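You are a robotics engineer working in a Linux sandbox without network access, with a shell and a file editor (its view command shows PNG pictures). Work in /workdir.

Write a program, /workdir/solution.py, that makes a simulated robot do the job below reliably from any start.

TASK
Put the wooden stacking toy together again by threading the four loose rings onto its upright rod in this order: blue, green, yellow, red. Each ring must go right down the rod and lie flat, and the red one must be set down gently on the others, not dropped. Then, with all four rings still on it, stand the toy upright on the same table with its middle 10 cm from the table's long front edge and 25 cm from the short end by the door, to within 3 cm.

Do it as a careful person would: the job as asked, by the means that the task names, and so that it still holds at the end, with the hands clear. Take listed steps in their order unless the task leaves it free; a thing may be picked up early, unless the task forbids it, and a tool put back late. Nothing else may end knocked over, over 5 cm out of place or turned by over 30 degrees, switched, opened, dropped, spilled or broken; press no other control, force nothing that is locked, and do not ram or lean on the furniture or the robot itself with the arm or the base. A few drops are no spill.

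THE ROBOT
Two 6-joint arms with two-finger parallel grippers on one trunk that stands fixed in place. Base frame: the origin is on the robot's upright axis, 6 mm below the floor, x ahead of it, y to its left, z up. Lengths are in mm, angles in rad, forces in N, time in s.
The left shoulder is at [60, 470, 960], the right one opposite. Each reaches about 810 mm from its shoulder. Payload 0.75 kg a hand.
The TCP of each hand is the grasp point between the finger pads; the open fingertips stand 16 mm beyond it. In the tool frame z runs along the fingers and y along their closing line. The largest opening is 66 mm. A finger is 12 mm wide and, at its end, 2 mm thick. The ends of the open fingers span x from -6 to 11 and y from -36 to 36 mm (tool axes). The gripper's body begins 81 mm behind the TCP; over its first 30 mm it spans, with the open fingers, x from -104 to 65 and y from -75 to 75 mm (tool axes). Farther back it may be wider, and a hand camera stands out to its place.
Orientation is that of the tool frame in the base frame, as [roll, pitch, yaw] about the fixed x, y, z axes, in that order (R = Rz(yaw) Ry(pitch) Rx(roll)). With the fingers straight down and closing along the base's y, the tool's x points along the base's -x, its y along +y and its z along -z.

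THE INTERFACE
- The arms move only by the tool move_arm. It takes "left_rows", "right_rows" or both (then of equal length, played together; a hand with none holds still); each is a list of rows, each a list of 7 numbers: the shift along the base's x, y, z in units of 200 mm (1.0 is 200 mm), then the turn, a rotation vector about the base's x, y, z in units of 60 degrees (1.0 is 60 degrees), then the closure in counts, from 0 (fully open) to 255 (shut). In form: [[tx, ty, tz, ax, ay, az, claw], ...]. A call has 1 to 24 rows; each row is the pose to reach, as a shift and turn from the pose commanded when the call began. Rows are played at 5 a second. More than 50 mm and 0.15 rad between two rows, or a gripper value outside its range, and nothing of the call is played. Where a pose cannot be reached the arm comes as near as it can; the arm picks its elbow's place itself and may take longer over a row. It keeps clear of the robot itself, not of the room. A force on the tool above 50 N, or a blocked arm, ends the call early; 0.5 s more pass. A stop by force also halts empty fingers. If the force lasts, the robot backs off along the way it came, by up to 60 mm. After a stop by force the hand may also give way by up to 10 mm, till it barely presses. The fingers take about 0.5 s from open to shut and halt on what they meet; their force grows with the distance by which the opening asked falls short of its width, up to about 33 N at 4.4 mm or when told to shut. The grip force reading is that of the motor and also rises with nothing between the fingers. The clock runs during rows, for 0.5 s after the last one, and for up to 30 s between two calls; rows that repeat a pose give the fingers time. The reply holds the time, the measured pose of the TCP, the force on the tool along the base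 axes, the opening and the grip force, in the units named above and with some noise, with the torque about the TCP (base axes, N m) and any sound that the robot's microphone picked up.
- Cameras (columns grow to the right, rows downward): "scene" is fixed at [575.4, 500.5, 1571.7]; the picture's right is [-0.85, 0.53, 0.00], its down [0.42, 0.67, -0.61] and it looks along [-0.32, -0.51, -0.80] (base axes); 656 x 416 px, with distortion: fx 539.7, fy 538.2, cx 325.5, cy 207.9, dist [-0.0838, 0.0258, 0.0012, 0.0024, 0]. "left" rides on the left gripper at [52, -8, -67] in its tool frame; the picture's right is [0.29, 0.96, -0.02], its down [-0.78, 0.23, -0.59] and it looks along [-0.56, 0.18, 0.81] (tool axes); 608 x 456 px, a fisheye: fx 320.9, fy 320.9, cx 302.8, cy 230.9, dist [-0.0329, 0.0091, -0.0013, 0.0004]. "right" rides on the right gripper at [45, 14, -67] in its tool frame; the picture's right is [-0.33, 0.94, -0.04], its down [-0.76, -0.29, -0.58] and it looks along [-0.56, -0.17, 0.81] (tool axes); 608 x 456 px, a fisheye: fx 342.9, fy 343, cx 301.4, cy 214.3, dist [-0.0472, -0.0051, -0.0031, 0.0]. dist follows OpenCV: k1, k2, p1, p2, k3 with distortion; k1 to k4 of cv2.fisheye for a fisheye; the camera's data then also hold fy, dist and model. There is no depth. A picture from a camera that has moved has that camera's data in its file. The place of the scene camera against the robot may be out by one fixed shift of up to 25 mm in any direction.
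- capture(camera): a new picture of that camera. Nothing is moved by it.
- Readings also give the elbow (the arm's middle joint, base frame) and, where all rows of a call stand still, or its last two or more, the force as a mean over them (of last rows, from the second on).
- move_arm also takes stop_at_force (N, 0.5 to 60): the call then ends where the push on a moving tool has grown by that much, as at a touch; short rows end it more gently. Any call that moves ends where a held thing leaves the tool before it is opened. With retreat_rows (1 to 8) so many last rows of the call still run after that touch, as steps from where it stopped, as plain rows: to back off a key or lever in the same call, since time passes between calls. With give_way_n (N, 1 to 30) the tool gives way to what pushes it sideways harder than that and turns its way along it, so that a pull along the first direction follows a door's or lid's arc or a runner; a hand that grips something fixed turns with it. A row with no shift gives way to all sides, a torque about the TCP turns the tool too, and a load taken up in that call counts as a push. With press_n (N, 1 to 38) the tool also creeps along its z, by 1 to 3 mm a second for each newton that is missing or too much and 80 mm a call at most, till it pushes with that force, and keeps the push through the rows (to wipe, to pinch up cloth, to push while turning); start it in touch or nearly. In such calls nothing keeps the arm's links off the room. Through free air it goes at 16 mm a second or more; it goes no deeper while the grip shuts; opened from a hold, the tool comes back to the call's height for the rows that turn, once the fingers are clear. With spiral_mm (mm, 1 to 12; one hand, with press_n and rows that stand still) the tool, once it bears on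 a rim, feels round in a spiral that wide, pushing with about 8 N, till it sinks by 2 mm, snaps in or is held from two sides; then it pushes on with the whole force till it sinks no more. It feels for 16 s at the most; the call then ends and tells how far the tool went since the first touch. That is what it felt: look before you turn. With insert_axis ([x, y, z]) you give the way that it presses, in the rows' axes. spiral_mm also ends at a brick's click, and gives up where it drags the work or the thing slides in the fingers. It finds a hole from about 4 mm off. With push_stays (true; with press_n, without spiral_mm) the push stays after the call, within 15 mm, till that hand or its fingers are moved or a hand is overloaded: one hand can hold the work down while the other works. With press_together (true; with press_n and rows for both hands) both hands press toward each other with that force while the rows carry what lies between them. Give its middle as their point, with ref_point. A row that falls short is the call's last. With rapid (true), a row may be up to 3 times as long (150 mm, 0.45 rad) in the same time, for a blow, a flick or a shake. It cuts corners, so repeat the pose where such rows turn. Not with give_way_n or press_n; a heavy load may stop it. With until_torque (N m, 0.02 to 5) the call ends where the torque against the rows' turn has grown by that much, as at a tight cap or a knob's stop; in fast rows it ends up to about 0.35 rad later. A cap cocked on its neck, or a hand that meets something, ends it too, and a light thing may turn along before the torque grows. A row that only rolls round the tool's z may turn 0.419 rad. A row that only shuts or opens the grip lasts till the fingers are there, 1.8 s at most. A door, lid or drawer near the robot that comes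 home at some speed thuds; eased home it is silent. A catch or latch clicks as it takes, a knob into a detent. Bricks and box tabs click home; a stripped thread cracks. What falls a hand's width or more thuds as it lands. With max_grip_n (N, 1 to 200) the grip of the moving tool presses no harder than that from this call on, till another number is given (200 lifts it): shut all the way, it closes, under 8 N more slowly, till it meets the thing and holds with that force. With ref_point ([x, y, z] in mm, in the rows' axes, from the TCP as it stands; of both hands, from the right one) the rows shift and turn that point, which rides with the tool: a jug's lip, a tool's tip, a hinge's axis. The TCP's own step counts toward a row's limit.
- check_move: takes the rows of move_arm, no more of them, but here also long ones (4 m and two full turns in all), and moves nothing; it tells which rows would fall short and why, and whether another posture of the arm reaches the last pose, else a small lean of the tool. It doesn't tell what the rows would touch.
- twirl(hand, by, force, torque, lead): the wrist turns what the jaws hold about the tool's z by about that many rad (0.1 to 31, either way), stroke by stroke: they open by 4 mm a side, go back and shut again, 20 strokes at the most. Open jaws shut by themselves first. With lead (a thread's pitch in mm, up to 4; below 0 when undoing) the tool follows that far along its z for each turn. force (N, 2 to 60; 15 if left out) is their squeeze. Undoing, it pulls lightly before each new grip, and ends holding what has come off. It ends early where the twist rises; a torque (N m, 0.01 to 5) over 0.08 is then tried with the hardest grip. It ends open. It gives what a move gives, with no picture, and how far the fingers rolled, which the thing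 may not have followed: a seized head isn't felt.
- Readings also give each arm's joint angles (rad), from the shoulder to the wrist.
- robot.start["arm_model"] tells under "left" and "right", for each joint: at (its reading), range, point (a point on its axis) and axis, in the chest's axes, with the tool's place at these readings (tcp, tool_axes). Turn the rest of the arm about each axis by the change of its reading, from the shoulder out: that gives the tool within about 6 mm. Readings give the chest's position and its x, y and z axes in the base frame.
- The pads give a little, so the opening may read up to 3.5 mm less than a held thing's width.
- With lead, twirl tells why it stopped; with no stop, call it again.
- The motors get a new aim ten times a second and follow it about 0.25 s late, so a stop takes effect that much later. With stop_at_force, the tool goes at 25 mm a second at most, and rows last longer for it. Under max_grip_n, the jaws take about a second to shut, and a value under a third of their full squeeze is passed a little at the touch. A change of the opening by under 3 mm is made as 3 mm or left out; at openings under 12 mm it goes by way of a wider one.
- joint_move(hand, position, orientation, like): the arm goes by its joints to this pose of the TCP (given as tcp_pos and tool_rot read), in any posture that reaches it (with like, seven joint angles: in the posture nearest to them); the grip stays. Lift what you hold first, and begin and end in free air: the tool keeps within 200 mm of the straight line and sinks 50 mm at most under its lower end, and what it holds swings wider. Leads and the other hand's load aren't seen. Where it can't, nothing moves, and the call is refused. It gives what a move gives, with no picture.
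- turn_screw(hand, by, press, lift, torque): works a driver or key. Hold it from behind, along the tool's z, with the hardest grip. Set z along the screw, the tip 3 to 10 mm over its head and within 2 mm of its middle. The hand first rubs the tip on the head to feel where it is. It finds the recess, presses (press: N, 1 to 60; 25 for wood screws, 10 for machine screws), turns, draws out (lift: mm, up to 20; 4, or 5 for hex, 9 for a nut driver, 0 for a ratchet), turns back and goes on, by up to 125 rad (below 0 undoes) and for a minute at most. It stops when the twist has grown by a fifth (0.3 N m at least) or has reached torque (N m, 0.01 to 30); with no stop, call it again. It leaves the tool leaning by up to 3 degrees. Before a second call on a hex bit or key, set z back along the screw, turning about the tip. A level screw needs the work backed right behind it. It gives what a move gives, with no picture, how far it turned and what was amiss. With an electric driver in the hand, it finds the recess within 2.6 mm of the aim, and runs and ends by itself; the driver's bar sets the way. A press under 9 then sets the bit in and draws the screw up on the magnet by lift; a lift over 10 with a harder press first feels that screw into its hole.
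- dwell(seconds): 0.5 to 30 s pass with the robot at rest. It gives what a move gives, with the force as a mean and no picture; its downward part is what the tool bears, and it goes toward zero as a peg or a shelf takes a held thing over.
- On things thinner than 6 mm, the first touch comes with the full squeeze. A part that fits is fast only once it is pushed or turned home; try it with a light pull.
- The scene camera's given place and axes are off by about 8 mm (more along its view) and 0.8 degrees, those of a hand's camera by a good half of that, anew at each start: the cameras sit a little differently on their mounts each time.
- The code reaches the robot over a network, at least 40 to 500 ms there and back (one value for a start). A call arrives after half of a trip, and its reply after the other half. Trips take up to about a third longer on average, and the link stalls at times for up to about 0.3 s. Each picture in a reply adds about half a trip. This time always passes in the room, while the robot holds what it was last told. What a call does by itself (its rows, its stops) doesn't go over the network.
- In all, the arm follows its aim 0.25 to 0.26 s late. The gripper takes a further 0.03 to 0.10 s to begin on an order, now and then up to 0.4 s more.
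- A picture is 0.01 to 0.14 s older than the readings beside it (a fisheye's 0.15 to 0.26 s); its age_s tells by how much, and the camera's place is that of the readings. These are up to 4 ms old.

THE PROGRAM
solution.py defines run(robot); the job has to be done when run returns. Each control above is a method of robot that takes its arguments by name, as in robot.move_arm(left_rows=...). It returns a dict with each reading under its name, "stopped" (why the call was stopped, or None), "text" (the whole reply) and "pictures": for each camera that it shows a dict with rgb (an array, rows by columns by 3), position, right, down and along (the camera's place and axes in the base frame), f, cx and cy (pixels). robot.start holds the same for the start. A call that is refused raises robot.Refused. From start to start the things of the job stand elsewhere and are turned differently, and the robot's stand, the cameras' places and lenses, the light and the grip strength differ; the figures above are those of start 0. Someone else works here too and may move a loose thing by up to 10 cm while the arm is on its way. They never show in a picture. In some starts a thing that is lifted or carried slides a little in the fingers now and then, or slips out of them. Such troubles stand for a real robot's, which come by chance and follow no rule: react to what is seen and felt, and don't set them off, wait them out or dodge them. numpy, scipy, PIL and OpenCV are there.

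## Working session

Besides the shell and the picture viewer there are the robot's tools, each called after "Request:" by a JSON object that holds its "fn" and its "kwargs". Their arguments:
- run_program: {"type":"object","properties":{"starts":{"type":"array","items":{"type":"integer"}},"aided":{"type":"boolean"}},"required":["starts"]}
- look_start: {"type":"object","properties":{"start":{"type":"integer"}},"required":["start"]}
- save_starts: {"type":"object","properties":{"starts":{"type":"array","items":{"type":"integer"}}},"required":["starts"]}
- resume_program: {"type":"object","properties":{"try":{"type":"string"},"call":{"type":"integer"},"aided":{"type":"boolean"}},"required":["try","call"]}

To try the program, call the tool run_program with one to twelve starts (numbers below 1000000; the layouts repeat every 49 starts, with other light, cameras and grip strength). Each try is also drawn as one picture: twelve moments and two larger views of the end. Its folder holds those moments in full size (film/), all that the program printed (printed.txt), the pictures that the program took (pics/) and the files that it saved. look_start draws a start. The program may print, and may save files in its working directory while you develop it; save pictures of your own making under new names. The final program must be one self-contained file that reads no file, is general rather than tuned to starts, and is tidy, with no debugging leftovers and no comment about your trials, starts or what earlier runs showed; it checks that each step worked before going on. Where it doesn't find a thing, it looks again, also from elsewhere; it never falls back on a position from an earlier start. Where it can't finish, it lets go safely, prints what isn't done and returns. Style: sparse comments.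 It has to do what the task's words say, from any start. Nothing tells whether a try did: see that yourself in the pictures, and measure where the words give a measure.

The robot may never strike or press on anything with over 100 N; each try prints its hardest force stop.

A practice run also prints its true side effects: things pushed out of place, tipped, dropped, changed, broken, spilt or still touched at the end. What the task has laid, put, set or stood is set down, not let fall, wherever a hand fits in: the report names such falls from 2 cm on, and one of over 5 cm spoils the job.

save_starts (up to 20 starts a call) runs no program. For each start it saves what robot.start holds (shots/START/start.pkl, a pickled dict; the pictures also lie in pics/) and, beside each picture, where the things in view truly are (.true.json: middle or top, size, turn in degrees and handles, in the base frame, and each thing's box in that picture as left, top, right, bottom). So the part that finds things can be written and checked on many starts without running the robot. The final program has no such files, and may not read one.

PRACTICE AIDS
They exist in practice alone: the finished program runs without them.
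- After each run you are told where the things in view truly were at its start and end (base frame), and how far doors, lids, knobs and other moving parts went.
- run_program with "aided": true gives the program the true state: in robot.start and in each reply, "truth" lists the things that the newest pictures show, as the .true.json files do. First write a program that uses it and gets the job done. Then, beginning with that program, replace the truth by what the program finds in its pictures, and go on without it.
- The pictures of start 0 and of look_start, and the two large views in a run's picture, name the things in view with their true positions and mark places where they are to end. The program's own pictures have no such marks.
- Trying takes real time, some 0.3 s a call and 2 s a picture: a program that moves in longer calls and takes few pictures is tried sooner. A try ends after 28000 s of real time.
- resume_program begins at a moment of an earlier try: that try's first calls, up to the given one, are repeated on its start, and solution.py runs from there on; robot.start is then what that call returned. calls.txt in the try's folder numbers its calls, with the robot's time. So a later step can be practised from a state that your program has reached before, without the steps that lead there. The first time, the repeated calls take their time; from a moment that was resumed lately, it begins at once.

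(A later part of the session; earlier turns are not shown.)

View /workdir/runs/010_start0/film.png

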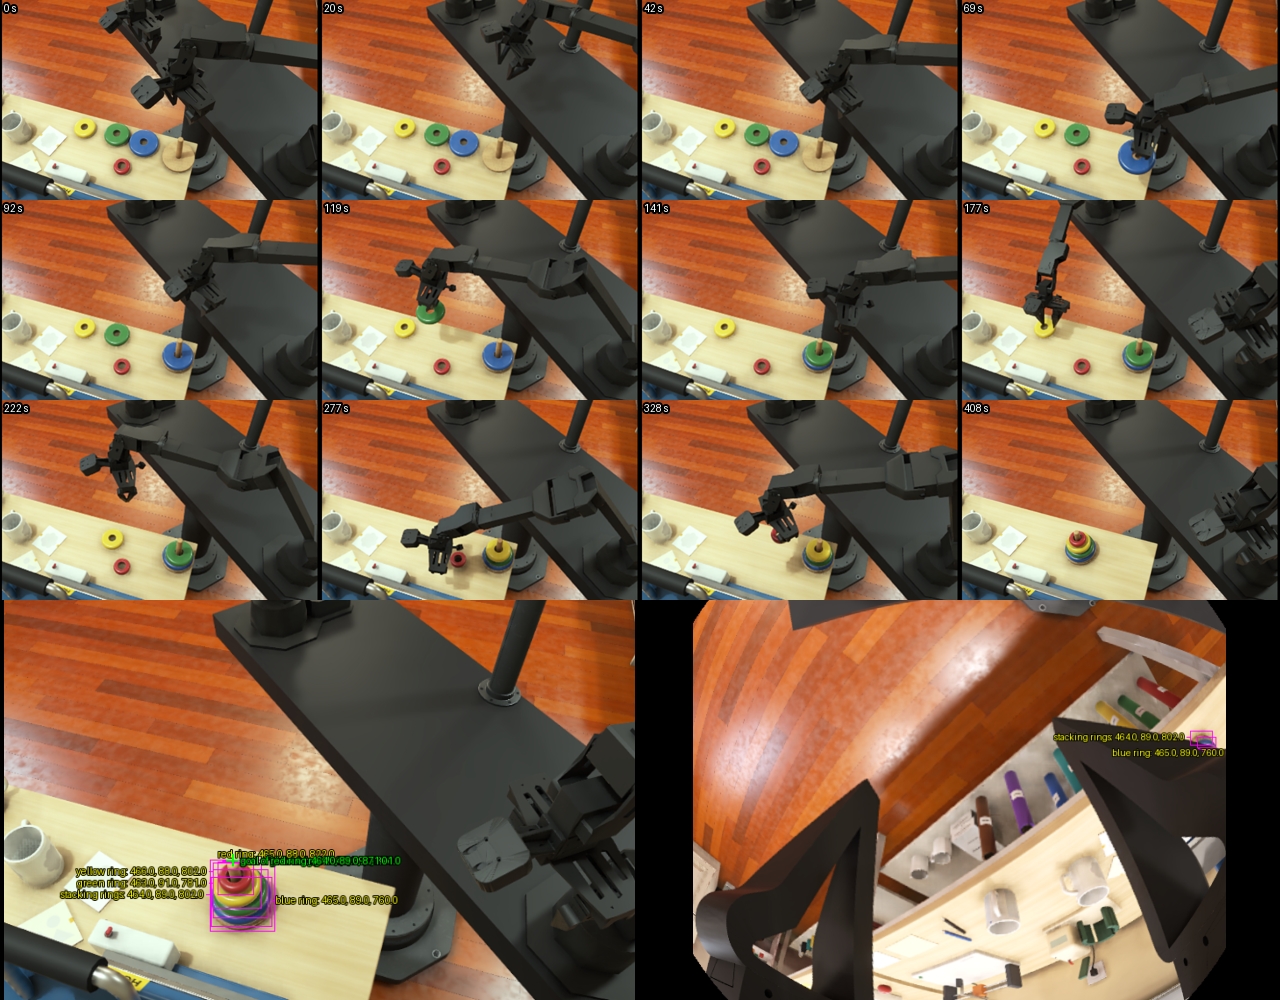

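```bash
cd /workdir/runs && cut -c1-230 010_start0/log.txt
```

```text
[  0     0] glance ('blue', 'green', 'yellow', 'red')
[  5     8] survey left [394. 104. 745.]
[ 15    28]  fingers True [ 54.1  -9.4 -74.5] [ 2.9 -1.8 -6.8]
[ 15    28]  see l b*1.00/0.77[0.5 4.4] g*0.81/0.96[-0.8  4.6] r*0.94/0.80[-0.3  4.6] [739.8  99.7  -0. ]
[ 15    28]  see l b1.00/0.91[6.7 6.6] g1.00/0.92[5.4 6.7] y!0.44/0.86 r1.00/0.95[6.5 6.7] [740.4  99.7  -0. ]
[ 15    28]  see l b1.00/0.95[8.6 8.2] g0.94/1.00[8.1 9.2] y*0.91/0.84[ 8.2 11. ] r1.00/0.92[7.9 9.4] [742.4  99.3   0. ]
[ 15    28]  see l b1.00/0.91[8.  6.3] g0.89/0.89[7.9 7.5] y1.00/0.78[8.5 9.7] r1.00/0.88[6.9 7.9] [741.4  99.2   0. ]
[ 15    28]  see l b1.00/0.98[8.4 6.4] g1.00/0.86[8.5 7.7] r1.00/0.78[7.2 8. ] [741.8  99.2   0. ]
[ 15    28]  see l b1.00/0.75[8.3 6.6] g1.00/0.89[8.4 8. ] y1.00/0.66[ 9.1 10.3] r1.00/0.86[7.  8.3] [740.1  99.2   0.1]
[ 15    28]  see l b1.00/0.89[8.5 7.1] g1.00/0.92[8.7 8.5] y0.42/0.85[ 9.5 11. ] r1.00/0.95[7.2 8.9] [740.4  99.1   0.1]
[ 15    28] find_toy left [394. 104. 745.]
[ 15    28]  confirm left toy
[ 17    37]   see l b0.95/0.93[9.  6.4] g0.86/0.95[9.2 7.7] y1.00/0.72[10. 10.] r1.00/0.91[7.9 8.2] t*1.00/0.79[8.3 4.6] [739.3  99.3  -0.1]
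[ 19    42]   see l b0.80/1.00[8.5 5.9] r1.00/0.89[7.2 7.8] t1.00/0.92[7.7 4.4] [738.9  99.2  -0.5]
[ 19    42] corner True [227.9 215.3 738.9] -49 goal [467.4  92.3 738.9] ['0.90/0.67', '0.88/0.52']
[ 19    42] stack blue
[ 19    42]  take left Grip(blue tilt 12 side 1 w 39.3)
[ 22    50]   open_to 52.3 -> 51.9
[ 23    52]   go l [370.2  93.4 795.9] err [ 0.2 -0.9 -0.2] [0.  0.1 0.1] w 51.9
[ 24    52]   see l b0.91/0.93[8.2 6.5] g0.77/0.84[8.7 7.4] y0.91/0.60[9.7 9.3] r0.59/0.76[7.3 8.4] [738.6  99.5  -0.5]
[ 25    56]   go l [369.9  94.  783.6] err [-1.   0.5 -1.1] [-0.1 -0.  -0. ] w 51.9
[ 26    58]   go l [369.9  94.  763.6] err [-0.1 -0.4  0.8] [-0.2 -0.1  0. ] w 51.9
[ 27    60]   go l [369.9  94.  763.6] err [ 0.3 -0.6  0.5] [-0.1 -0.3  0.1] w 51.9
[ 28    61]   open_to 0 -> 39.2
[ 29    64]   go l [369.9  94.  805.6] err [-0.4 -1.8  1.3] [-0.3 -0.2 -0.2] w 39.2
[ 29    64]  thread left
[ 29    64]   aim_at_rod left
[ 32    69]    held blue 0.62/0.95 shift [ 1.  -1.7  1.1] turn [ 0.   0.3 -0. ] tip 8.2 w 39.2 err [6.1 6.1 0.7] tilt 0 0.4 to rod [52.  52.  21.5]
[ 32    69]    see l y0.38/0.83[10.   9.1] t0.74/0.77[7.3 5.3] [738.4  99.6  -0.8]
[ 34    75]    go l [298.9 199.4 903.3] err [ 0.3 -0.2  0.6] [ 0.   0.  -0.1] w 39.2
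[ 35    75]    held blue 0.62/0.95 shift [ 1.1 -1.9  1.2] turn [ 0.5  0.5 -0.1] tip 8.0 w 39.2 err [6.8 5.8 1.1] tilt 0 0.5 to rod [ 1.  -1.   8.5]
[ 35    75]    see l g0.33/0.71[8.9 7.2] y1.00/0.72[9.9 9.1] [738.3  99.6  -0.8]
[ 35    75]    toy_gone False (np.int64(46), np.float64(0.791251849068744))
[ 36    78]    go l [298.8 199.4 897.1] err [-0.1  0.2 -0. ] [0.1 0.1 0.4] w 39.2
[ 37    80]   go l [298.8 199.4 885.1] err [-0.8 -0.1  0.8] [-0.1  0.  -0.1] w 39.2
[ 37    80]   release left 46.2
[ 38    83]     !! move_arm None ['heard: thud']
[ 38    83]    open_to 46.2 -> 46.2
[ 39    85]    go l [297.1 198.3 930.8] err [-1.1  0.3 -0.8] [ 0.   0.3 -0.2] w 46.2
[ 39    85]   confirm left blue
[ 41    87]    see l b*0.81/0.94[7.3 5.5] g1.00/0.92[8.7 7. ] y1.00/0.73[9.7 8.9] r1.00/0.84[7.3 8.1] t*1.00/0.97[6.6 5.3] [738.3  99.5  -0.8]
[ 43    91]    see l b0.88/0.91[7.5 5.5] r1.00/0.91[7.3 8.1] t1.00/0.97[6.9 5.1] [738.3  99.5  -0.9]
[ 43    91] stack green
[ 43    91]  take left Grip(green tilt 12 side 1 w 33.0)
[ 46   100]   open_to 46.0 -> 46.0
[ 47   102]   go l [436.5  14.9 795.3] err [-1.1  1.2 -3. ] [0.3 0.4 0.3] w 46.0
[ 48   103]   go l [436.5  14.9 795.3] err [ 1.8 -2.7  3.8] [-0.5 -0.3 -0. ] w 46.0
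[ 49   105]   go l [436.5  14.9 795.3] err [ 0.9 -1.2  3.6] [-0.2 -0.4 -0.1] w 46.0
[ 50   105]   see l g0.91/0.91[9.9 6.9] y0.86/0.60[11.2  8.9] r0.58/0.92[8.3 8.3] [737.8  99.8  -0.8]
[ 51   108]   go l [437.6  14.8 782.8] err [-1.  -1.  -0.1] [-0.1 -0.2 -0.2] w 46.0
[ 52   111]   go l [437.6  14.8 762.8] err [-1.9 -0.6 -1. ] [ 0.1  0.2 -0.2] w 46.0
[ 53   112]   go l [437.6  14.8 762.8] err [ 1.3 -2.1  3.5] [-0.3 -0.4  0.1] w 46.0
[ 54   114]   open_to 0 -> 33.2
[ 55   116]   go l [437.6  14.8 804.8] err [1.6 0.3 0.9] [-0.2 -0.2  0.1] w 33.2
[ 55   116]  thread left
[ 55   116]   aim_at_rod left
[ 58   122]    held green 0.66/0.90 shift [ 1.4 -1.3  3.8] turn [ 0.4  0.  -0.1] tip 10.7 w 33.2 err [5.8 6.4 1.1] tilt 1 0.6 to rod [51.  52.  18.5]
[ 58   122]    see l b0.56/0.83[8.  5.7] t1.00/0.83[7.4 5.3] [737.8  99.8  -0.9]
[ 60   128]    go l [304.9 203.1 905.4] err [-0.7 -1.   0.7] [ 0.   0.  -0.1] w 33.2
[ 61   128]    held green 0.66/0.98 shift [ 1.5 -1.4  3.7] turn [ 0.3  0.4 -0.1] tip 10.7 w 33.2 err [6.2 6.3 1.9] tilt 0 0.4 to rod [ 1.  -2.   7.5]
[ 61   128]    see l b0.50/0.94[8.  5.6] y0.97/0.71[11.3  9.1] [737.8  99.8  -0.9]
[ 61   128]    toy_gone False (np.int64(61), np.float64(1.0))
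[ 62   131]    go l [304.8 203.2 899.4] err [0.1 0.4 0.7] [-0.1  0.2 -0.1] w 33.2
[ 63   134]   go l [304.8 203.2 886.4] err [-0.3 -0.5  0.1] [-0.2  0.1 -0.1] w 33.2
[ 63   134]   release left 40.2
[ 64   136]     !! move_arm None ['heard: thud']
[ 64   136]    open_to 40.2 -> 40.3
[ 65   138]    go l [304.8 202.8 931.5] err [-0.5  0.4 -1.1] [ 0.2  0.1 -0. ] w 40.3
[ 65   138]   confirm left green
[ 67   140]    see l g*0.86/0.84[7.5 5.6] y1.00/0.72[11.5  9.2] r1.00/0.89[8.3 8.6] t*1.00/0.83[7.7 5.8] [738.1  99.8  -1. ]
[ 69   144]    see l g0.86/0.84[7.6 5.7] r1.00/0.89[8.4 8.8] t1.00/0.97[7.9 5.7] [738.1  99.9  -1. ]
[ 69   144] stack yellow
[ 69   144]  bring_nearer yellow left
[ 69   144]   survey right [511.   -6.5 738.1]
[ 80   166]    fingers True [ 51.6  13.  -69.2] [ 6.5 -0.7 -3.4]
[ 80   166]    see r g0.91/0.72[4.4 2.3] y1.00/0.84[4.8 3. ] r1.00/1.00[4.2 3.1] [738.   99.9  -1. ]
[ 80   166]    see r g0.64/0.88[4.4 2.1] y1.00/0.92[4.5 2.8] r0.84/1.00[4.1 2.9] t1.00/1.00[4.5 2.2] [737.9  99.9  -1. ]
[ 80   166]    see r y1.00/0.95[4.8 3.3] r1.00/0.95[4.3 3.2] t0.36/1.00[4.6 2.4] [737.8  99.9  -1. ]
[ 80   166]    see r g0.67/0.77[5.2 3. ] y1.00/0.92[6.2 4.7] r1.00/1.00[5.2 4.5] t0.28/0.90[5.3 3.1] [737.5  99.9  -1. ]
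[ 80   166]    see r y1.00/0.97[6.2 4.7] r1.00/0.98[5.2 4.5] [737.5  99.9  -1. ]
[ 80   166]    see r g0.89/0.77[5.1 2.9] y1.00/0.88[6.  4.6] r1.00/0.98[5.  4.4] t1.00/0.92[5.1 3. ] [737.5  99.9  -0.9]
[ 80   166]    see r g0.64/0.88[5.1 2.9] y1.00/0.92[6.  4.6] r0.84/1.00[5.  4.4] t1.00/0.97[5. 3.] [737.5  99.9  -0.9]
[ 80   166]   take right Grip(yellow tilt 24 side -1 w 27.4)
[ 83   176]    open_to 40.4 -> 40.0
[ 84   177]    go r [525.5 -36.6 795. ] err [-0.3 -0.7 -1.4] [-0.1  0.3 -0. ] w 40.0
[ 85   179]    go r [525.5 -36.6 795. ] err [-1.1  0.9 -0.1] [-0.1  0.  -0.1] w 40.0
[ 86   180]    go r [525.5 -36.6 795. ] err [ 0.4 -0.1  1.3] [-0.  -0.1  0. ] w 40.0
[ 87   180]    see r y0.94/0.95[5.1 3.1] r!0.61/0.69 [737.5  99.9  -0.9]
[ 88   184]    go r [524.6 -38.1 783.1] err [ 0.2 -0.3 -0.8] [-0.1  0.2 -0. ] w 40.0
[ 89   186]    go r [524.6 -38.1 763.1] err [ 0.2 -0.6 -0.6] [ 0.   0.2 -0. ] w 40.0
[ 90   188]    open_to 0 -> 28.8
[ 91   191]    go r [524.6 -38.1 805.1] err [ 1.4 -0.4  3.2] [ 0.2 -0.1  0.1] w 28.8
[ 91   191]   set_down right [474.3  38.6 738.1]
[ 95   198]    held yellow 0.64/0.95 shift [-0.6  2.2 -0.9] turn [-0.2 -0.3  0.1] tip 5.8 w 28.8 err [4.8 2.8 0.8] tilt 0 0.3 to rod [ 153.  -182.   -96.5]
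[ 95   198]    see r  [737.5  99.9  -0.9]
[ 96   202]    go r [456.1  53.8 772.5] err [-0.8  2.  -0.3] [ 0.1 -0.1  0.1] w 28.8
[ 97   204]    go r [456.1  53.8 761.5] err [0.5 1.3 1. ] [ 0.4 -0.2  0. ] w 28.8
[ 97   204]    release right 40.8
[ 98   206]     open_to 40.8 -> 40.7
[ 99   208]     go r [457.   54.9 807. ] err [1.4 0.6 2.9] [ 0.4 -0.3  0.1] w 40.9
[ 99   208] stack yellow
[ 99   208]  find_ring yellow
[ 99   208]   confirm left yellow 2
[103   219]    see l y*1.00/0.83[5.2 2.5] r1.00/0.88[4.6 3.2] [737.5  99.9  -0.9]
[105   222]    see l g0.45/0.86[4.7 2. ] y1.00/0.89[4.8 2.8] r1.00/0.94[4.4 3.2] t0.56/1.00[4.4 2.2] [737.5 100.   -0.9]
[105   222]  take left Grip(yellow tilt 12 side 1 w 27.4)
[108   230]   open_to 40.4 -> 40.0
[109   232]   go l [457.   20.1 794.5] err [-0.6  0.5 -0.8] [ 0.1  0.4 -0.2] w 40.0
[110   232]   see l y0.88/0.95[4.8 2.9] r0.69/0.91[4.5 3.3] [737.4 100.   -0.9]
[111   235]   go l [457.1  20.2 782.5] err [-0.3 -1.1  0.4] [-0.1 -0.1 -0.3] w 40.0
[112   238]   go l [457.1  20.2 762.5] err [-0.9  0.1 -1.8] [0.3 0.2 0.1] w 40.0
[113   239]   go l [457.1  20.2 762.5] err [ 1.5 -0.9  3.8] [-0.3 -0.4  0.1] w 40.0
[114   241]   open_to 0 -> 28.2
[115   243]   go l [457.1  20.2 804.5] err [1.8 0.8 2.4] [-0.  -0.5 -0.1] w 28.2
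[115   243]  thread left
[115   243]   aim_at_rod left
[118   249]    held yellow 0.66/0.95 shift [ 0.9 -0.7  3.9] turn [ 0.3  0.1 -0.1] tip 10.8 w 28.2 err [3.8 2.5 0.9] tilt 0 0.5 to rod [53.  53.  17.5]
[118   249]    see l g0.67/0.84[4.8 2.3] t1.00/0.86[4.6 2.5] [737.5 100.1  -0.9]
[120   255]    go l [301.9 202.5 905.5] err [-0.6 -0.4  0.6] [-0.1  0.1  0.1] w 28.2
[121   255]    held yellow 0.66/0.98 shift [ 0.9 -0.7  3.9] turn [ 0.3  0.3 -0.1] tip 10.8 w 28.2 err [4.3 2.7 0.7] tilt 0 0.2 to rod [ 0.  -1.   8.5]
[121   255]    see l g0.56/0.81[4.8 2.3] [737.6 100.1  -1. ]
[121   255]    toy_gone False (np.int64(70), np.float64(0.6285714285714286))
[122   258]    go l [301.8 202.6 899.7] err [0.3 0.3 0.2] [-0.1  0.1  0.2] w 28.2
[123   260]   go l [301.8 202.6 886.7] err [0.6 0.4 0.5] [-0.1  0.1  0.3] w 28.2
[123   260]   release left 35.2
[124   263]    open_to 35.2 -> 35.2
[125   265]    go l [302.7 203.  932.2] err [-0.2  1.  -1.2] [0.1 0.1 0.2] w 35.2
[125   265]   confirm left yellow
[127   267]    see l y*0.84/0.87[4.2 2.6] r1.00/0.95[4.5 3.4] t*1.00/0.75[4.8 3. ] [737.6 100.1  -1. ]
[129   271]    see l y0.84/0.94[4.2 2.8] r1.00/0.89[4.6 3.5] t1.00/0.83[4.9 2.8] [737.6 100.1  -1. ]
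[129   271] stack red
[129   271]  take left Grip(red tilt 12 side 0 w 55.0)
[132   279]   open_to 66.0 -> 66.0
[133   281]   go l [496.1 149.1 791.2] err [ 0.4 -0.4 -0.5] [-0.2  0.   0.3] w 66.0
[134   281]   see l  [737.6 100.1  -1. ]
[135   284]   go l [496.1 149.1 791.2] err [-1.1  1.5 -0.6] [ 0.3  0.3 -0.2] w 66.0
[136   285]   go l [496.1 149.1 791.2] err [ 1.8 -0.8  1.3] [-0.3 -0.4  0.3] w 66.0
[137   287]   go l [496.1 149.1 791.2] err [-1.   0.5 -1.3] [-0.   0.1  0.3] w 66.0
[138   287]   see l  [737.6 100.1  -1. ]
[139   290]   go l [502.  157.1 791.2] err [-0.9 -0.3 -0.8] [0.2 0.3 0.3] w 66.0
[140   290]   see l  [737.6 100.1  -1. ]
[141   293]   go l [490.1 141.  791.2] err [-0.2  0.1 -0.2] [-0.   0.2  0.2] w 66.0
[142   293]   see l  [737.6 100.1  -1. ]
[142   293]   EXC Unseen('the red ring is not under the hand')
[142   293] let_go
[142   293]  release left 78.0
[143   296]   open_to 78.0 -> 66.0
[144   299]   go l [490.  141.  836.3] err [-1.  -0.8  0.4] [ 0.  -0.2  0.2] w 66.0
[144   299] find_ring red
[144   299]  confirm left red 2
[147   302]   see l r*1.00/0.83[5.2 3.2] [737.7 100.1  -1. ]
[149   307]   see l y0.84/0.94[4.4 2.7] r1.00/0.91[5.1 3.4] t1.00/0.94[5.1 2.8] [737.7 100.1  -1. ]
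[149   307] stack red
[149   307]  take left Grip(red tilt 3 side 0 w 55.1)
[152   314]   open_to 66.0 -> 66.0
[153   315]   go l [421.1 159.4 790.4] err [ 1.   0.  -0.4] [-0.2  0.   0. ] w 66.0
[154   315]   see l r1.00/0.86[4.8 3.3] [737.9 100.1  -1. ]
[155   319]   go l [420.8 159.3 778.6] err [0.6 0.1 0.2] [-0.2 -0.1  0.2] w 66.0
[156   321]   go l [420.8 159.3 758.6] err [-0.2  0.2 -0.5] [-0.3  0.1  0.1] w 66.0
[157   323]   open_to 0 -> 51.9
[158   326]   go l [420.8 159.3 800.6] err [-0.  -0.8 -0.3] [ 0.4  0.1 -0.2] w 51.9
[158   326]  thread left
[158   326]   aim_at_rod left
[161   331]    held red 0.83/0.89 shift [ 0.8  0.2 -0.7] turn [-0.6 -0.5  0. ] tip 2.9 w 51.9 err [3.4 3.6 0.4] tilt 0 0.9 to rod [53.  54.  24.5]
[161   331]    see l y0.84/0.89[4.3 2.9] t1.00/0.83[5.  2.9] [737.9 100.2  -1. ]
[163   337]    go l [321.2 219.8 897. ] err [ 0.3 -0.1  1.4] [-0.   0.1 -0. ] w 51.9
[164   337]    held red 0.83/0.87 shift [ 0.8 -0.  -0.8] turn [ 0.1 -0.3 -0. ] tip 2.8 w 51.9 err [4.2 2.6 1.1] tilt 1 0.7 to rod [1.  0.  9.5]
[164   337]    see l y0.53/0.94[4.3 2.8] [737.9 100.2  -1. ]
[164   337]    toy_gone False (np.int64(80), np.float64(0.675))
[165   340]    go l [321.1 219.8 891. ] err [0.8 0.1 0.2] [-0.1  0.1 -0.2] w 51.9
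[166   342]   go l [321.1 219.8 876. ] err [ 0.3 -0.7 -0.2] [-0.  -0.2 -0.1] w 51.9
[167   346]   go l [321.1 219.8 838.7] err [-0.6 -0.1  0.5] [ 0.1 -0.1 -0.3] w 51.9
[168   346]   held red 0.83/0.60 shift [ 1.5 -0.  -1.4] turn [ 0.2  0.8 -0. ] tip 2.2 w 51.9 err [3.1 3.  1.3] tilt 1 1.2 to rod [  1.    0.  -49.5]
[168   346]   see l y0.39/0.96[4.2 2.8] t0.39/0.93[4.9 2.8] [737.9 100.2  -1. ]
[169   350]   go l [321.1 219.8 829.7] err [ 0.3 -1.2  3.5] [-0.2 -0.3 -0.3] w 51.9
[169   350]   release left 66.0
[170   352]    open_to 66.0 -> 66.0
[171   354]    go l [321.  219.6 874.4] err [-0.8  0.2 -1.4] [ 0.  -0.1  0.1] w 66.0
[171   354]   confirm left red
[174   358]    see l r*0.80/0.84[5.3 2.1] t!1.00/0.61 [737.9 100.2  -1. ]
[176   362]    see l r0.81/0.92[5.4 2.4] t*1.00/0.86[5.  2.7] [737.9 100.2  -1. ]
[176   362] move_toy
[176   362]  take left Grip(toy tilt 12 side 0 w 18.8)
[178   368]   open_to 50.0 -> 49.9
[179   370]   go l [320.3 220.5 900.2] err [-0.3 -0.6  1. ] [-0.   0.1 -0.1] w 49.9
[180   370]   see l r0.80/0.86[5.2 2.2] t1.00/0.78[5.1 2.6] [738.  100.2  -1. ]
[181   373]   go l [320.4 220.4 888.3] err [-0.7 -0.2  0.2] [-0.1  0.1 -0.1] w 49.9
[182   376]   go l [320.4 220.4 858.3] err [-1.6 -0.2 -0.3] [-0.1  0.3 -0.4] w 49.9
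[183   378]   open_to 0 -> 16.9
[184   380]  go l [319.5 220.1 871.3] err [-0.5  0.4 -1.7] [ 0.5  0.5 -0.1] w 16.9
[185   382]  go l [319.5 220.1 871.3] err [-0.5  0.5 -1.4] [ 0.2  0.2 -0.1] w 16.9
[186   384]  go l [319.5 220.1 871.3] err [-0.5  0.2 -1.5] [ 0.1  0.1 -0. ] w 16.9
[187   389]  go l [468.7  91.  872.2] err [-0.8  2.3 -6.2] [0.8 0.4 0.2] w 16.9
[188   391]  go l [468.7  91.  863.2] err [-0.8  1.5 -5. ] [0.6 0.4 0.1] w 16.9
[189   393]  go l [468.7  91.  854.2] err [ 1.1 -0.1  3. ] [-0.1 -0.   0. ] w 16.9
[189   393]  release left 50.0
[190   394]   open_to 50.0 -> 49.9
[191   397]   go l [469.7  91.  899.7] err [ 0.  -0.2  4.4] [-0.5 -0.4  0.1] w 49.9
[191   397]  confirm left red
[193   399]   see l r*0.80/0.92[6.  2.7] t*1.00/0.75[5.3 2.9] [738.  100.1  -1. ]
[195   403]   see l r0.81/0.94[5.8 3.1] t1.00/0.81[5.1 3.2] [738.  100.1  -1. ]
[195   403] move_toy
[196   408] END {'toy': array([469.1,  92.2, 738. ]), 'blue': array([320. , 221.6, 750.4]), 'green': array([317.8, 223.3, 771.2]), 'yellow': array([320.2, 220.8, 792. ]), 'red': array([470.8,  91.1, 812.8])} [array([ 0.6,  0.2, -0
```

```bash
cd /workdir/runs && grep -v ' go [lr]' 010_start8/log.txt | cut -c1-200; echo ======; grep -v ' go [lr]' 010_start3/log.txt | sed -n '14,140p' | cut -c1-170
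```

```text
[  0     0] glance ('blue', 'green', 'yellow', 'red')
[  6     8] survey left [366. 128. 745.]
[ 16    24]  fingers True [ 60.3 -14.  -64.8] [ 6.9 -2.2  5.5]
[ 16    24]  see l b*1.00/0.75[-2.1 16.8] g*0.78/1.00[-5.3 19.6] r*1.00/0.84[-2.  16.3] [717.2  97.8   0. ]
[ 16    24]  see l b1.00/0.97[ 0.6 -5. ] g1.00/0.70[-3.9 -4.1] y!0.55/0.60 r1.00/0.88[ 0.2 -7.7] [718.6  97.2  -0. ]
[ 16    24]  see l b1.00/0.73[-3.8 -3.9] g1.00/0.86[-7.3 -2.2] r1.00/0.75[-5.1 -5.6] [718.6  96.7  -0. ]
[ 16    24]  see l b1.00/0.91[-3.7 -8.7] g0.86/1.00[-6.9 -7.5] r1.00/0.81[ -4.9 -10.5] [715.7  97.2  -0. ]
[ 16    24]  see l b1.00/1.00[-3.7 -9.7] g0.95/0.95[-7.1 -9. ] r1.00/0.84[ -4.6 -12.3] [717.9  97.5  -0. ]
[ 16    24]  see l b1.00/0.73[-3.2 -9.6] g0.97/0.90[-6.5 -8.8] r1.00/0.84[ -4.1 -12. ] [718.   97.6  -0. ]
[ 16    24]  see l b1.00/0.94[-3.8 -9.3] g1.00/0.70[-7.2 -8.7] y!0.53/0.62 r1.00/0.86[ -4.5 -11.9] [717.9  97.6  -0. ]
[ 16    24] find_toy left [366. 128. 745.]
[ 16    24]  confirm left toy
[ 18    32]   see l b0.97/0.61[-2.8 -9.7] g0.86/0.69[-5.6 -9. ] r1.00/0.75[ -3.4 -11.8] t*1.00/0.71[ 0.4 -9.5] [716.   97.9  -0.2]
[ 20    36]   see l b0.95/0.79[-2.7 -9.4] g0.41/0.73[-5.5 -8.9] r1.00/0.78[ -3.2 -11.6] t1.00/0.65[ 0.6 -9.4] [715.9  97.8  -0.3]
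[ 20    36] corner True [179.2 203.8 715.9] -48 goal [420.8  85.  715.9] ['0.90/0.61', '0.87/0.60']
[ 20    36] stack blue
[ 20    36]  take left Grip(blue tilt 12 side 1 w 38.8)
[ 23    42]   open_to 51.8 -> 52.0
[ 26    45]   see l b0.89/0.75[-4.1 -9.7] g0.72/0.61[ -7.  -10.4] r1.00/0.69[ -3.6 -12.7] [714.9  98.5  -0.2]
[ 29    51]   open_to 0 -> 39.5
[ 30    53]  thread left
[ 30    53]   aim_at_rod left
[ 33    58]    held blue 0.67/0.95 shift [ 0.8 -1.5  0.2] turn [-0.1  0.2  0. ] tip 7.2 w 39.2 err [-0.9 -8.7 -1.6] tilt 0 0.3 to rod [55.  47.  25.5]
[ 33    58]    see l t0.78/0.64[-0.3 -8.5] [714.5  98.6  -0.3]
[ 36    62]    held blue 0.67/0.88 shift [ 0.7 -1.3  0.2] turn [-0.6  0.1  0.1] tip 7.5 w 39.2 err [-1.4 -8.6 -0. ] tilt 1 0.3 to rod [ 1.  -1.   7.5]
[ 36    62]    see l  [714.5  98.6  -0.3]
[ 36    62]    toy_gone False (np.int64(29), np.float64(0.4589583291141301))
[ 38    66]   release left 46.2
[ 39    67]     !! move_arm None ['heard: thud']
[ 39    67]    open_to 46.2 -> 46.5
[ 40    69]   confirm left blue
[ 42    71]    see l b*0.88/0.80[-1.9 -7.9] g1.00/0.67[ -6.7 -10.3] r1.00/0.67[ -3.8 -12.3] t*1.00/0.81[ 0.7 -9. ] [714.7  98.6  -0.4]
[ 44    74]    see l b0.88/0.93[-1.9 -7.9] g0.28/0.89[ -6.9 -10.2] r1.00/0.75[ -4.  -12.2] t1.00/0.78[-0.1 -8.6] [714.8  98.7  -0.4]
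[ 44    74] stack green
[ 44    74]  take left Grip(green tilt 12 side 1 w 32.8)
[ 47    81]   open_to 45.8 -> 46.0
[ 49    82]   see l r0.33/0.86[ -2.9 -13.8] [714.   99.1  -0.4]
[ 52    85]   see l r0.31/0.90[ -2.8 -14. ] [713.9  99.1  -0.3]
[ 55    89]   see l r0.42/0.81[ -2.6 -14.5] [713.6  99.2  -0.3]
[ 57    91]   see l r!0.27/0.76 [713.6  99.2  -0.3]
[ 57    91]   EXC Unseen('the green ring is not under the hand')
[ 57    91] let_go
[ 57    91]  release left 58.0
[ 58    94]   open_to 58.0 -> 58.0
[ 59    96] find_ring green
[ 59    96]  confirm left green 2
[ 62    99]   see l g*0.73/0.85[ -2.2 -11.3] r1.00/0.83[ -2.4 -14.3] [713.7  99.2  -0.3]
[ 64   102]   see l b0.88/0.95[-0.8 -9.5] g1.00/1.00[ -2.7 -11.4] r1.00/0.89[ -2.6 -14.6] t1.00/0.94[  0.9 -10.1] [713.4  99.3  -0.2]
[ 64   102] stack green
[ 64   102]  take left Grip(green tilt 12 side 1 w 33.0)
[ 67   109]   open_to 46.0 -> 46.0
[ 71   112]   see l g0.91/0.88[ -2.6 -11.6] r1.00/0.69[ -2.6 -14.8] [713.8  99.4  -0.2]
[ 74   118]   open_to 0 -> 33.5
[ 75   120]  thread left
[ 75   120]   aim_at_rod left
[ 78   125]    held green 0.64/0.95 shift [ 0.3 -1.9 -1.8] turn [-0.2  0.4  0. ] tip 5.3 w 33.5 err [  0.1 -10.9  -0.3] tilt 0 0.7 to rod [53.  49.  25.5]
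[ 78   125]    see l b0.53/0.88[-0.8 -9.7] t1.00/0.69[  0.5 -10.2] [713.5  99.5  -0.2]
[ 81   129]    held green 0.66/0.83 shift [ 0.  -1.2 -1.9] turn [-2.2 -0.1  0.5] tip 6.1 w 33.5 err [-0.3 -9.4  0.4] tilt 1 2.2 to rod [ 2.  -1.   7.5]
[ 81   129]    see l b0.44/0.93[-0.8 -9.7] [713.5  99.5  -0.3]
[ 81   129]    toy_gone False (np.int64(40), np.float64(1.0))
[ 83   133]   release left 40.5
[ 84   134]    open_to 40.5 -> 40.5
[ 85   136]   confirm left green
[ 87   138]    see l g*0.86/0.85[ -1.4 -10.4] r1.00/0.75[ -3.  -14.9] t*1.00/0.78[ -0.1 -10.9] [713.6  99.5  -0.3]
[ 89   141]    see l g0.86/0.91[ -1.4 -10.3] r1.00/0.78[ -3.1 -15. ] t1.00/0.94[ -0.5 -10.7] [713.7  99.6  -0.3]
[ 89   141] stack yellow
[ 89   141]  find_ring yellow
[ 89   141]   survey right [514.  -12.  713.7]
[100   158]    fingers True [ 51.3  11.5 -69.7] [-1.9  0.7 -4.9]
[100   158]    see r g0.83/0.68[ 0.6 -8.5] y!1.00/0.67 r0.53/0.91[ -0.6 -12. ] t*1.00/0.86[  5.5 -23.3] [713.6  99.6  -0.3]
[100   158]    see r g0.88/0.86[ 3.4 -6. ] y*1.00/0.70[ 0.6 -8. ] r1.00/0.88[ 2.7 -7.7] t*1.00/0.97[ 3.5 -3.7] [713.4  99.6  -0.3]
[100   158]    see r y1.00/0.73[ 2.7 -5.7] r1.00/0.89[ 4.3 -5.6] t0.36/0.92[ 5.  -2.7] [713.4  99.7  -0.3]
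[100   158]    see r g0.48/0.81[ 7.2 -2.3] y1.00/0.78[ 6.7 -1. ] [713.3  99.7  -0.3]
[100   158]    see r g0.47/0.70[ 7.2 -2.2] y1.00/0.77[ 6.6 -0.8] [713.2  99.7  -0.3]
[100   158]    see r g0.88/0.80[ 7.6 -1.8] y1.00/0.70[ 7.4 -0.1] r0.53/0.91[ 7.8 -1. ] t1.00/1.00[ 7.7 -1.2] [713.3  99.7  -0.4]
[100   158]    see r g0.88/0.80[ 7.2 -2.2] y1.00/0.70[ 7.3 -0.4] r1.00/0.88[ 7.4 -1.7] t1.00/1.00[ 7.5 -2.3] [713.5  99.7  -0.4]
[100   158]   confirm right yellow 2
[102   162]    see r g0.88/0.77[ 7.1 -2.4] y1.00/0.75[ 7.  -0.7] t0.31/1.00[ 7.4 -2.5] [713.5  99.7  -0.4]
[102   162]  bring_nearer yellow left
[102   162]   take right Grip(yellow tilt 18 side -1 w 27.3)
[105   167]    open_to 40.3 -> 40.0
[107   169]    see r y0.92/0.90[ 5.2 -3. ] r0.31/0.80[ 6. -4.] [713.5  99.8  -0.3]
[111   173]    see r y0.92/0.85[ 4.9 -3.1] [713.6  99.8  -0.3]
[115   180]    open_to 0 -> 27.8
[116   182]   set_down right [438.7  20.3 713.5]
[120   188]    held yellow 0.62/0.88 shift [-1.3  2.  -1.2] turn [-0.3 -1.5  0.1] tip 5.3 w 27.8 err [ 5.4 -3.7 -1.5] tilt 2 1.9 to rod [ 138.  -197.   -92.5]
[120   188]    see r  [713.6  99.8  -0.3]
[122   193]    release right 39.8
[123   194]     open_to 39.8 -> 39.8
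[124   196] stack yellow
[124   196]  find_ring yellow
[124   196]   confirm left yellow 2
[128   205]    see l r1.00/0.80[ 5.8 -4.1] [713.5  99.8  -0.3]
[130   208]    see l g0.27/1.00[ 5.9 -3.6] r1.00/0.92[ 5.8 -3.9] t0.53/0.95[ 6.1 -3. ] [713.4  99.8  -0.3]
[130   208]   glance ['yellow']
[132   212]   confirm left yellow 3
[134   216]    see l r1.00/0.84[ 5.7 -3.9] [713.4  99.8  -0.3]
[136   219]    see l g0.86/0.85[ 5.9 -3.9] r1.00/0.91[ 5.9 -4.1] t1.00/0.94[ 6.2 -3.4] [713.4  99.8  -0.3]
[138   224]    see l r0.75/0.69[ 5.8 -4.1] [713.4  99.8  -0.3]
[138   224]   glance ['yellow']
[140   228]   confirm left yellow 4
[142   232]    see l r1.00/0.81[ 5.9 -4.1] [713.4  99.8  -0.3]
[144   235]    see l g0.86/0.85[ 6.  -3.9] r1.00/0.91[ 6.1 -4.2] t1.00/0.94[ 6.4 -3.5] [713.5  99.9  -0.3]
[146   240]    see l r0.75/0.69[ 6.1 -4.1] [713.5  99.9  -0.3]
[148   243]    see l g0.36/0.87[ 6.1 -4. ] r1.00/0.86[ 6.1 -4.2] t0.75/0.89[ 6.5 -3.7] [713.4  99.9  -0.2]
[148   243]   EXC Lost('the yellow ring was not found')
[149   247] END {'red': array([452.1, 155.8, 713.4]), 'toy': array([300.5, 220.3, 713.4]), 'blue': array([295.7, 217.2, 725.9]), 'green': array([301.1, 218. , 746.8]), 'yellow': array([430. ,  44. , 7
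======
[ 19    35]   see l b0.55/1.00[4.  3.2] r0.91/0.97[3.2 4.4] t1.00/0.85[3.8 2.6] [748.  102.7  -0.5]
[ 19    35] corner True [217.4 222.6 748. ] -45 goal [464.9 116.5 748. ] ['0.89/0.70', '0.85/0.60']
[ 19    35] stack blue
[ 19    35]  take left Grip(blue tilt 12 side 1 w 40.6)
[ 22    42]   open_to 53.6 -> 54.0
[ 24    43]   see l b0.89/0.96[3.8 3.5] g0.86/0.78[3.9 4.7] y0.75/0.58[4.3 5.2] [749.8 102.7  -0.6]
[ 28    51]   open_to 0 -> 40.1
[ 29    53]  thread left
[ 29    53]   aim_at_rod left
[ 32    58]    held blue 0.64/0.93 shift [ 1.1 -2.2  2.3] turn [-0.5  0.7  0.1] tip 9.8 w 40.1 err [2.7 3.1 0.3] tilt 1 1.2 to rod [50.  54.  20.5]
[ 32    58]    see l t0.62/0.78[3.8 3.2] [749.7 102.7  -0.8]
[ 35    63]    held blue 0.64/0.85 shift [ 1.2 -2.2  2.1] turn [-0.5  0.8  0.1] tip 9.7 w 40.1 err [2.4 2.8 0.3] tilt 1 0.1 to rod [1.  0.  9.5]
[ 35    63]    see l y0.73/0.57[4.2 5.5] [749.7 102.7  -0.7]
[ 35    63]    toy_gone False (np.int64(22), np.float64(0.8772717841166067))
[ 37    67]   release left 47.1
[ 38    69]     !! move_arm None ['heard: thud']
[ 38    69]    open_to 47.1 -> 46.9
[ 39    72]   confirm left blue
[ 41    73]    see l b*0.86/0.98[3.3 3.6] g1.00/0.97[3.8 5. ] r1.00/0.75[3. 5.] t*1.00/0.89[3.5 2.9] [749.7 102.7  -0.8]
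[ 43    77]    see l b0.86/0.93[3.1 3.7] r1.00/0.92[2.9 4.9] t1.00/0.92[3.5 2.8] [749.8 102.6  -0.8]
[ 43    77] stack green
[ 43    77]  take left Grip(green tilt 12 side 1 w 34.0)
[ 46    84]   open_to 47.0 -> 46.9
[ 48    85]   see l g0.92/0.95[3.7 5. ] y0.81/0.67[4.1 5.6] r0.55/0.83[2.9 4.9] [749.6 102.7  -0.8]
[ 52    93]   open_to 0 -> 33.8
[ 53    95]  thread left
[ 53    95]   aim_at_rod left
[ 56   101]    held green 0.64/0.93 shift [ 1.  -2.2 -0. ] turn [-0.3  0.   0.1] tip 7.5 w 33.8 err [1.8 3.7 0.8] tilt 0 0.4 to rod [51.  52.  23.5]
[ 56   101]    see l b0.34/1.00[3.1 3.9] t0.89/0.75[3.5 3. ] [749.6 102.7  -0.9]
[ 59   106]    held green 0.64/0.93 shift [ 1.  -2.2 -0. ] turn [-0.2  0.3  0. ] tip 7.4 w 33.8 err [2.1 3.2 0.3] tilt 1 0.1 to rod [ 1.  -1.   9.5]
[ 59   106]    see l b0.34/0.91[3.1 3.9] [749.7 102.7  -0.9]
[ 59   106]    toy_gone False (np.int64(32), np.float64(1.0))
[ 62   111]   release left 40.8
[ 63   113]    open_to 40.8 -> 40.9
[ 64   115]   confirm left green
[ 66   117]    see l g*0.86/0.89[3.3 3.3] y1.00/0.58[4.2 5.6] r1.00/0.75[2.9 5. ] t*1.00/0.86[3.1 4.1] [749.7 102.8  -0.9]
[ 68   120]    see l g0.88/0.84[3.1 3.2] r1.00/1.00[2.9 5. ] t1.00/0.94[3.2 3.9] [749.7 102.8  -1. ]
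[ 68   120] stack yellow
[ 68   120]  bring_nearer yellow left
[ 68   120]   survey right [515.9  11.9 749.7]
[ 79   138]    fingers True [ 48.1  21.6 -66.9] [ 1.1  6.2 -0.6]
[ 79   138]    see r g0.91/0.79[0.6 0.3] y1.00/0.89[-1.   0.3] r0.47/1.00[-0.4 -0.1] [749.6 102.8  -1. ]
[ 79   138]    see r g0.88/0.82[0.8 0.2] y1.00/0.84[-0.8  0.3] t1.00/0.94[0.5 1. ] [749.4 102.9  -0.8]
[ 79   138]    see r g0.58/0.84[0.7 0. ] y1.00/0.88[-0.9  0.1] r0.41/0.88[-0.3 -0.3] t1.00/0.94[0.3 0.9] [749.3 102.9  -0.8]
[ 79   138]    see r y1.00/0.89[-0.1  0.7] r1.00/0.95[0.2 0.3] [749.4 102.9  -0.8]
[ 79   138]    see r y1.00/0.89[-0.3  0.3] r1.00/0.95[ 0.1 -0. ] [749.6 102.8  -0.8]
[ 79   138]    see r g0.86/0.84[0.9 0.1] y1.00/0.89[-0.   0.3] r0.47/1.00[0.2 0.1] t0.75/0.85[0.7 1.1] [749.8 102.9  -0.8]
[ 79   138]    see r g0.88/0.75[0.7 0.1] y1.00/0.84[-0.3  0. ] t1.00/0.94[0.6 0.9] [750.  102.8  -0.9]
[ 79   138]   take right Grip(yellow tilt 30 side -1 w 28.1)
[ 82   146]    open_to 41.1 -> 41.0
[ 85   149]    see r y0.89/0.95[ 0.2 -2. ] r0.47/0.70[ 0.6 -1.6] [749.9 103.2  -0.8]
[ 89   157]    open_to 0 -> 29.8
[ 90   159]   set_down right [496.7  42.3 749.7]
[ 94   165]    held yellow 0.61/1.00 shift [-2.1  2.5  2.4] turn [-1.3 -4.1  0.8] tip 7.6 w 29.1 err [-1.  -1.   0.9] tilt 4 4.3 to rod [ 188.  -179.  -102.5]
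[ 94   165]    see r  [749.9 103.2  -0.8]
[ 96   170]    release right 41.1
[ 97   171]     open_to 41.1 -> 41.0
[ 98   173] stack yellow
[ 98   173]  find_ring yellow
[ 98   173]   confirm left yellow 2
[102   182]    see l y*1.00/0.94[ 0.2 -1.8] r1.00/0.88[ 0.5 -1.6] [749.9 103.2  -0.8]
[104   186]    see l g0.38/0.75[ 0.7 -0.9] y1.00/0.86[-0.1 -1.7] r1.00/0.94[ 0.4 -1.6] t0.44/1.00[0.5 0. ] [749.8 103.2  -0.8]
[104   186]  take left Grip(yellow tilt 12 side 1 w 28.2)
[107   192]   open_to 41.2 -> 40.9
[111   196]   see l y0.89/1.00[-0.2 -1.3] r0.39/0.96[ 0.2 -1.4] [749.9 103.2  -0.8]
[115   203]   open_to 0 -> 29.8
[116   206]  thread left
[116   206]   aim_at_rod left
[119   211]    held yellow 0.64/0.95 shift [ 0.6 -1.2 -2.4] turn [ 0.2 -0.1 -0.1] tip 4.8 w 29.6 err [ 0.2 -0.2  0.8] tilt 0 0.3 to rod [51.  55.  27.5]
[119   211]    see l g0.38/0.96[ 0.6 -0.6] t0.94/0.76[0.4 0.3] [749.8 103.2  -0.9]
[122   216]    held yellow 0.64/0.95 shift [ 0.6 -1.2 -2.4] turn [ 0.1  0.  -0. ] tip 4.9 w 29.6 err [-0.5 -0.7  1.2] tilt 1 0.2 to rod [1.  1.  9.5]
[122   216]    see l g0.45/0.76[ 0.5 -0.6] [749.9 103.2  -0.9]
[122   216]    toy_gone False (np.int64(43), np.float64(0.3953488372093023))
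[125   221]   release left 36.6
[126   224]    open_to 36.6 -> 36.5
[127   226]   confirm left yellow
[129   227]    see l y*0.86/0.95[ 0.6 -0.6] r1.00/0.80[ 0.2 -1.3] t*1.00/0.89[ 0.9 -0.5] [749.9 103.2  -0.9]
[131   231]    see l y0.84/0.89[ 0.5 -0.5] r0.86/0.93[ 0.2 -1.3] t1.00/0.89[ 0.8 -0.5] [750.  103.2  -0.9]
[131   231] stack red
[131   231]  take left Grip(red tilt 12 side 0 w 56.8)
[134   238]   open_to 66.0 -> 65.7
[138   242]   see l r1.00/0.84[ 0.  -1.3] [750.  103.2  -0.9]
[141   248]   open_to 0 -> 55.9
[142   250]  thread left
[142   250]   aim_at_rod left
[145   256]    held red 0.86/0.80 shift [ 0.4 -0.2 -1.6] turn [-0.6 -0.7  0.1] tip 2.0 w 55.9 err [0.7 0.1 1.5] tilt 0 0.7 to rod [52.  54.  22.5]
[145   256]    see l y0.44/0.82[ 0.5 -0.5] t0.97/0.89[ 0.7 -0.4] [750.  103.2  -0.9]
[148   260]    held red 0.86/0.78 shift [ 0.2 -0.4 -1.2] turn [ 0.6 -0.9 -0.1] tip 2.4 w 55.9 err [-0.2  0.1  0.8] tilt 1 1.1 to rod [ 1.  -1.   8.5]
[148   260]    see l y0.50/0.84[ 0.5 -0.5] [750.  103.2  -0.9]
[148   260]    toy_gone True (np.int64(49), np.float64(0.2653061224489796))
[151   264]    held red 0.86/0.71 shift [ 0.4 -0.2 -1.6] turn [-0.6 -0.7  0.1] tip 2.0 w 55.9 err [0.8 0.2 2. ] tilt 1 1.1 to rod [48.  86.  34.5]
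[151   264]    see l y0.64/0.85[ 0.6 -0.4] t1.00/0.83[ 0.8 -0.3] [750.1 103.2  -1. ]
[154   269]    held red 0.86/0.80 shift [ 0.2 -0.4 -1.2] turn [ 0.6 -0.9 -0.1] tip 2.4 w 55.9 err [-0.2 -0.3  1.4] tilt 1 0.9 to rod [ 1.  -1.   8.5]
[154   269]    see l y0.48/0.84[ 0.5 -0.4] t0.28/0.90[ 0.8 -0.3] [750.1 103.2  -1. ]
[154   269]    toy_gone True (np.int64(50), np.float64(0.24))
[157   273]    held red 0.86/0.76 shift [ 0.3 -0.2 -1.5] turn [-0.7 -0.7  0.1] tip 2.1 w 55.9 err [-0.4 -0.7  2.1] tilt 1 1.3 to rod [72.  14.  24.5]
[157   273]    see l  [750.1 103.2  -1. ]
[159   276]    held red 0.86/0.75 shift [ 0.4 -0.3 -1.5] turn [ 0.1 -0.6 -0. ] tip 2.2 w 55.9 err [ 1.  -0.1  1.8] tilt 1 0.9 to rod [84.  86.  59.5]
[159   276]    see l y0.31/0.80[ 0.7 -0.4] t0.64/0.91[ 0.8 -0.2] [750.1 103.2  -1. ]
[162   281]    held red 0.86/0.80 shift [ 0.2 -0.4 -1.2] turn [ 0.5 -0.8 -0.1] tip 2.4 w 55.9 err [ 0.1 -0.   1.3] tilt 1 0.4 to rod [0.  0.  8.5]
[162   281]    see l y0.50/0.84[ 0.6 -0.4] [750.2 103.2  -1. ]
[162   281]    toy_gone True (np.int64(50), np.float64(0.28))
[165   285]    held red 0.86/0.73 shift [ 0.3 -0.3 -1.4] turn [-0.1 -0.7  0. ] tip 2.2 w 55.9 err [ 1.1 -0.   1.7] tilt 1 0.6 to rod [ 34.  120.   69.5]
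[165   285]    see l y0.84/0.89[ 0.6 -0.3] t1.00/0.92[ 0.8 -0.2] [750.1 103.3  -1. ]
[168   291]    held red 0.86/0.78 shift [ 0.2 -0.3 -1.2] turn [ 0.4 -0.7 -0.1] tip 2.4 w 55.9 err [0.3 0.1 1.4] tilt 1 0.4 to rod [0.  0.  7.5]
[168   291]    see l y0.50/0.84[ 0.6 -0.3] [750.2 103.3  -1. ]
[168   291]    toy_gone True (np.int64(50), np.float64(0.26))
[171   295]    held red 0.86/0.76 shift [ 0.3 -0.3 -1.3] turn [ 0.  -0.5 -0. ] tip 2.3 w 55.9 err [-0.4 -0.3  1.3] tilt 1 0.5 to rod [70.  44.  99.5]
[171   295]    see l  [750.2 103.3  -1. ]
[173   298]    held red 0.86/0.78 shift [ 0.3 -0.2 -1.5] turn [-0.6 -0.7  0.1] tip 2.1 w 55.9 err [0.  0.2 1.4] tilt 1 0.7 to rod [52.  54.  25.5]
[173   298]    see l y0.45/0.79[ 0.6 -0.2] t1.00/0.83[ 0.8 -0.1] [750.2 103.3  -1. ]
[176   302]    held red 0.86/0.80 shift [ 0.2 -0.4 -1.2] turn [ 0.3 -0.7 -0.1] tip 2.4 w 55.9 err [0.1 0.5 0.9] tilt 1 0.9 to rod [ 1.  -1.   8.5]
[176   302]    see l y0.50/0.78[ 0.6 -0.2] [750.2 103.3  -1. ]
[176   302]    toy_gone True (np.int64(49), np.float64(0.24489795918367346))
[179   306]    held red 0.86/0.73 shift [ 0.4 -0.2 -1.6] turn [-0.7 -0.6  0.1] tip 2.0 w 55.9 err [-0.   0.7  2.4] tilt 1 0.9 to rod [50.  83.  34.5]
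[179   306]    see l y0.62/0.88[ 0.6 -0.2] t1.00/0.94[ 0.8 -0.1] [750.2 103.3  -1. ]
[182   311]    held red 0.86/0.80 shift [ 0.2 -0.3 -1.2] turn [ 0.5 -0.9 -0.1] tip 2.5 w 55.9 err [-0.  -0.1  1.1] tilt 1 1.3 to rod [1.  0.  8.5]
[182   311]    see l y0.50/0.88[ 0.6 -0.2] [750.3 103.3  -1. ]
[182   311]    toy_gone True (np.int64(50), np.float64(0.28))
[185   315]    held red 0.86/0.76 shift [ 0.3 -0.1 -1.4] turn [-0.8 -0.7  0.2] tip 2.2 w 55.9 err [ 0.4 -0.   1.3] tilt 1 1.3 to rod [71.  13.  24.5]
[185   315]    see l  [750.3 103.3  -1. ]
[187   318]    held red 0.86/0.71 shift [ 0.5 -0.3 -1.5] turn [ 0.1 -0.5 -0. ] tip 2.2 w 55.9 err [-0.1  0.1  1.5] tilt 1 0.6 to rod [86.  86.  61.5]
[187   318]    see l t0.50/1.00[ 0.8 -0.1] [750.3 103.3  -1. ]
[189   320]    held red 0.86/0.73 shift [ 0.4 -0.3 -1.4] turn [-0.1 -0.6  0. ] tip 2.2 w 55.9 err [0.9 0.8 2.1] tilt 1 0.5 to rod [ 35.  120.   67.5]
[189   320]    see l y0.84/0.93[ 0.6 -0.1] t1.00/0.92[ 0.8 -0.1] [750.2 103.3  -1. ]
[192   325]    held red 0.86/0.78 shift [ 0.2 -0.4 -1.2] turn [ 0.5 -0.9 -0.1] tip 2.5 w 55.9 err [-0.1 -0.1  1. ] tilt 1 0.6 to rod [ 1.  -1.   9.5]
[192   325]    see l y0.48/0.81[ 0.6 -0.1] t0.28/0.90[ 0.8 -0. ] [750.3 103.3  -1. ]
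```

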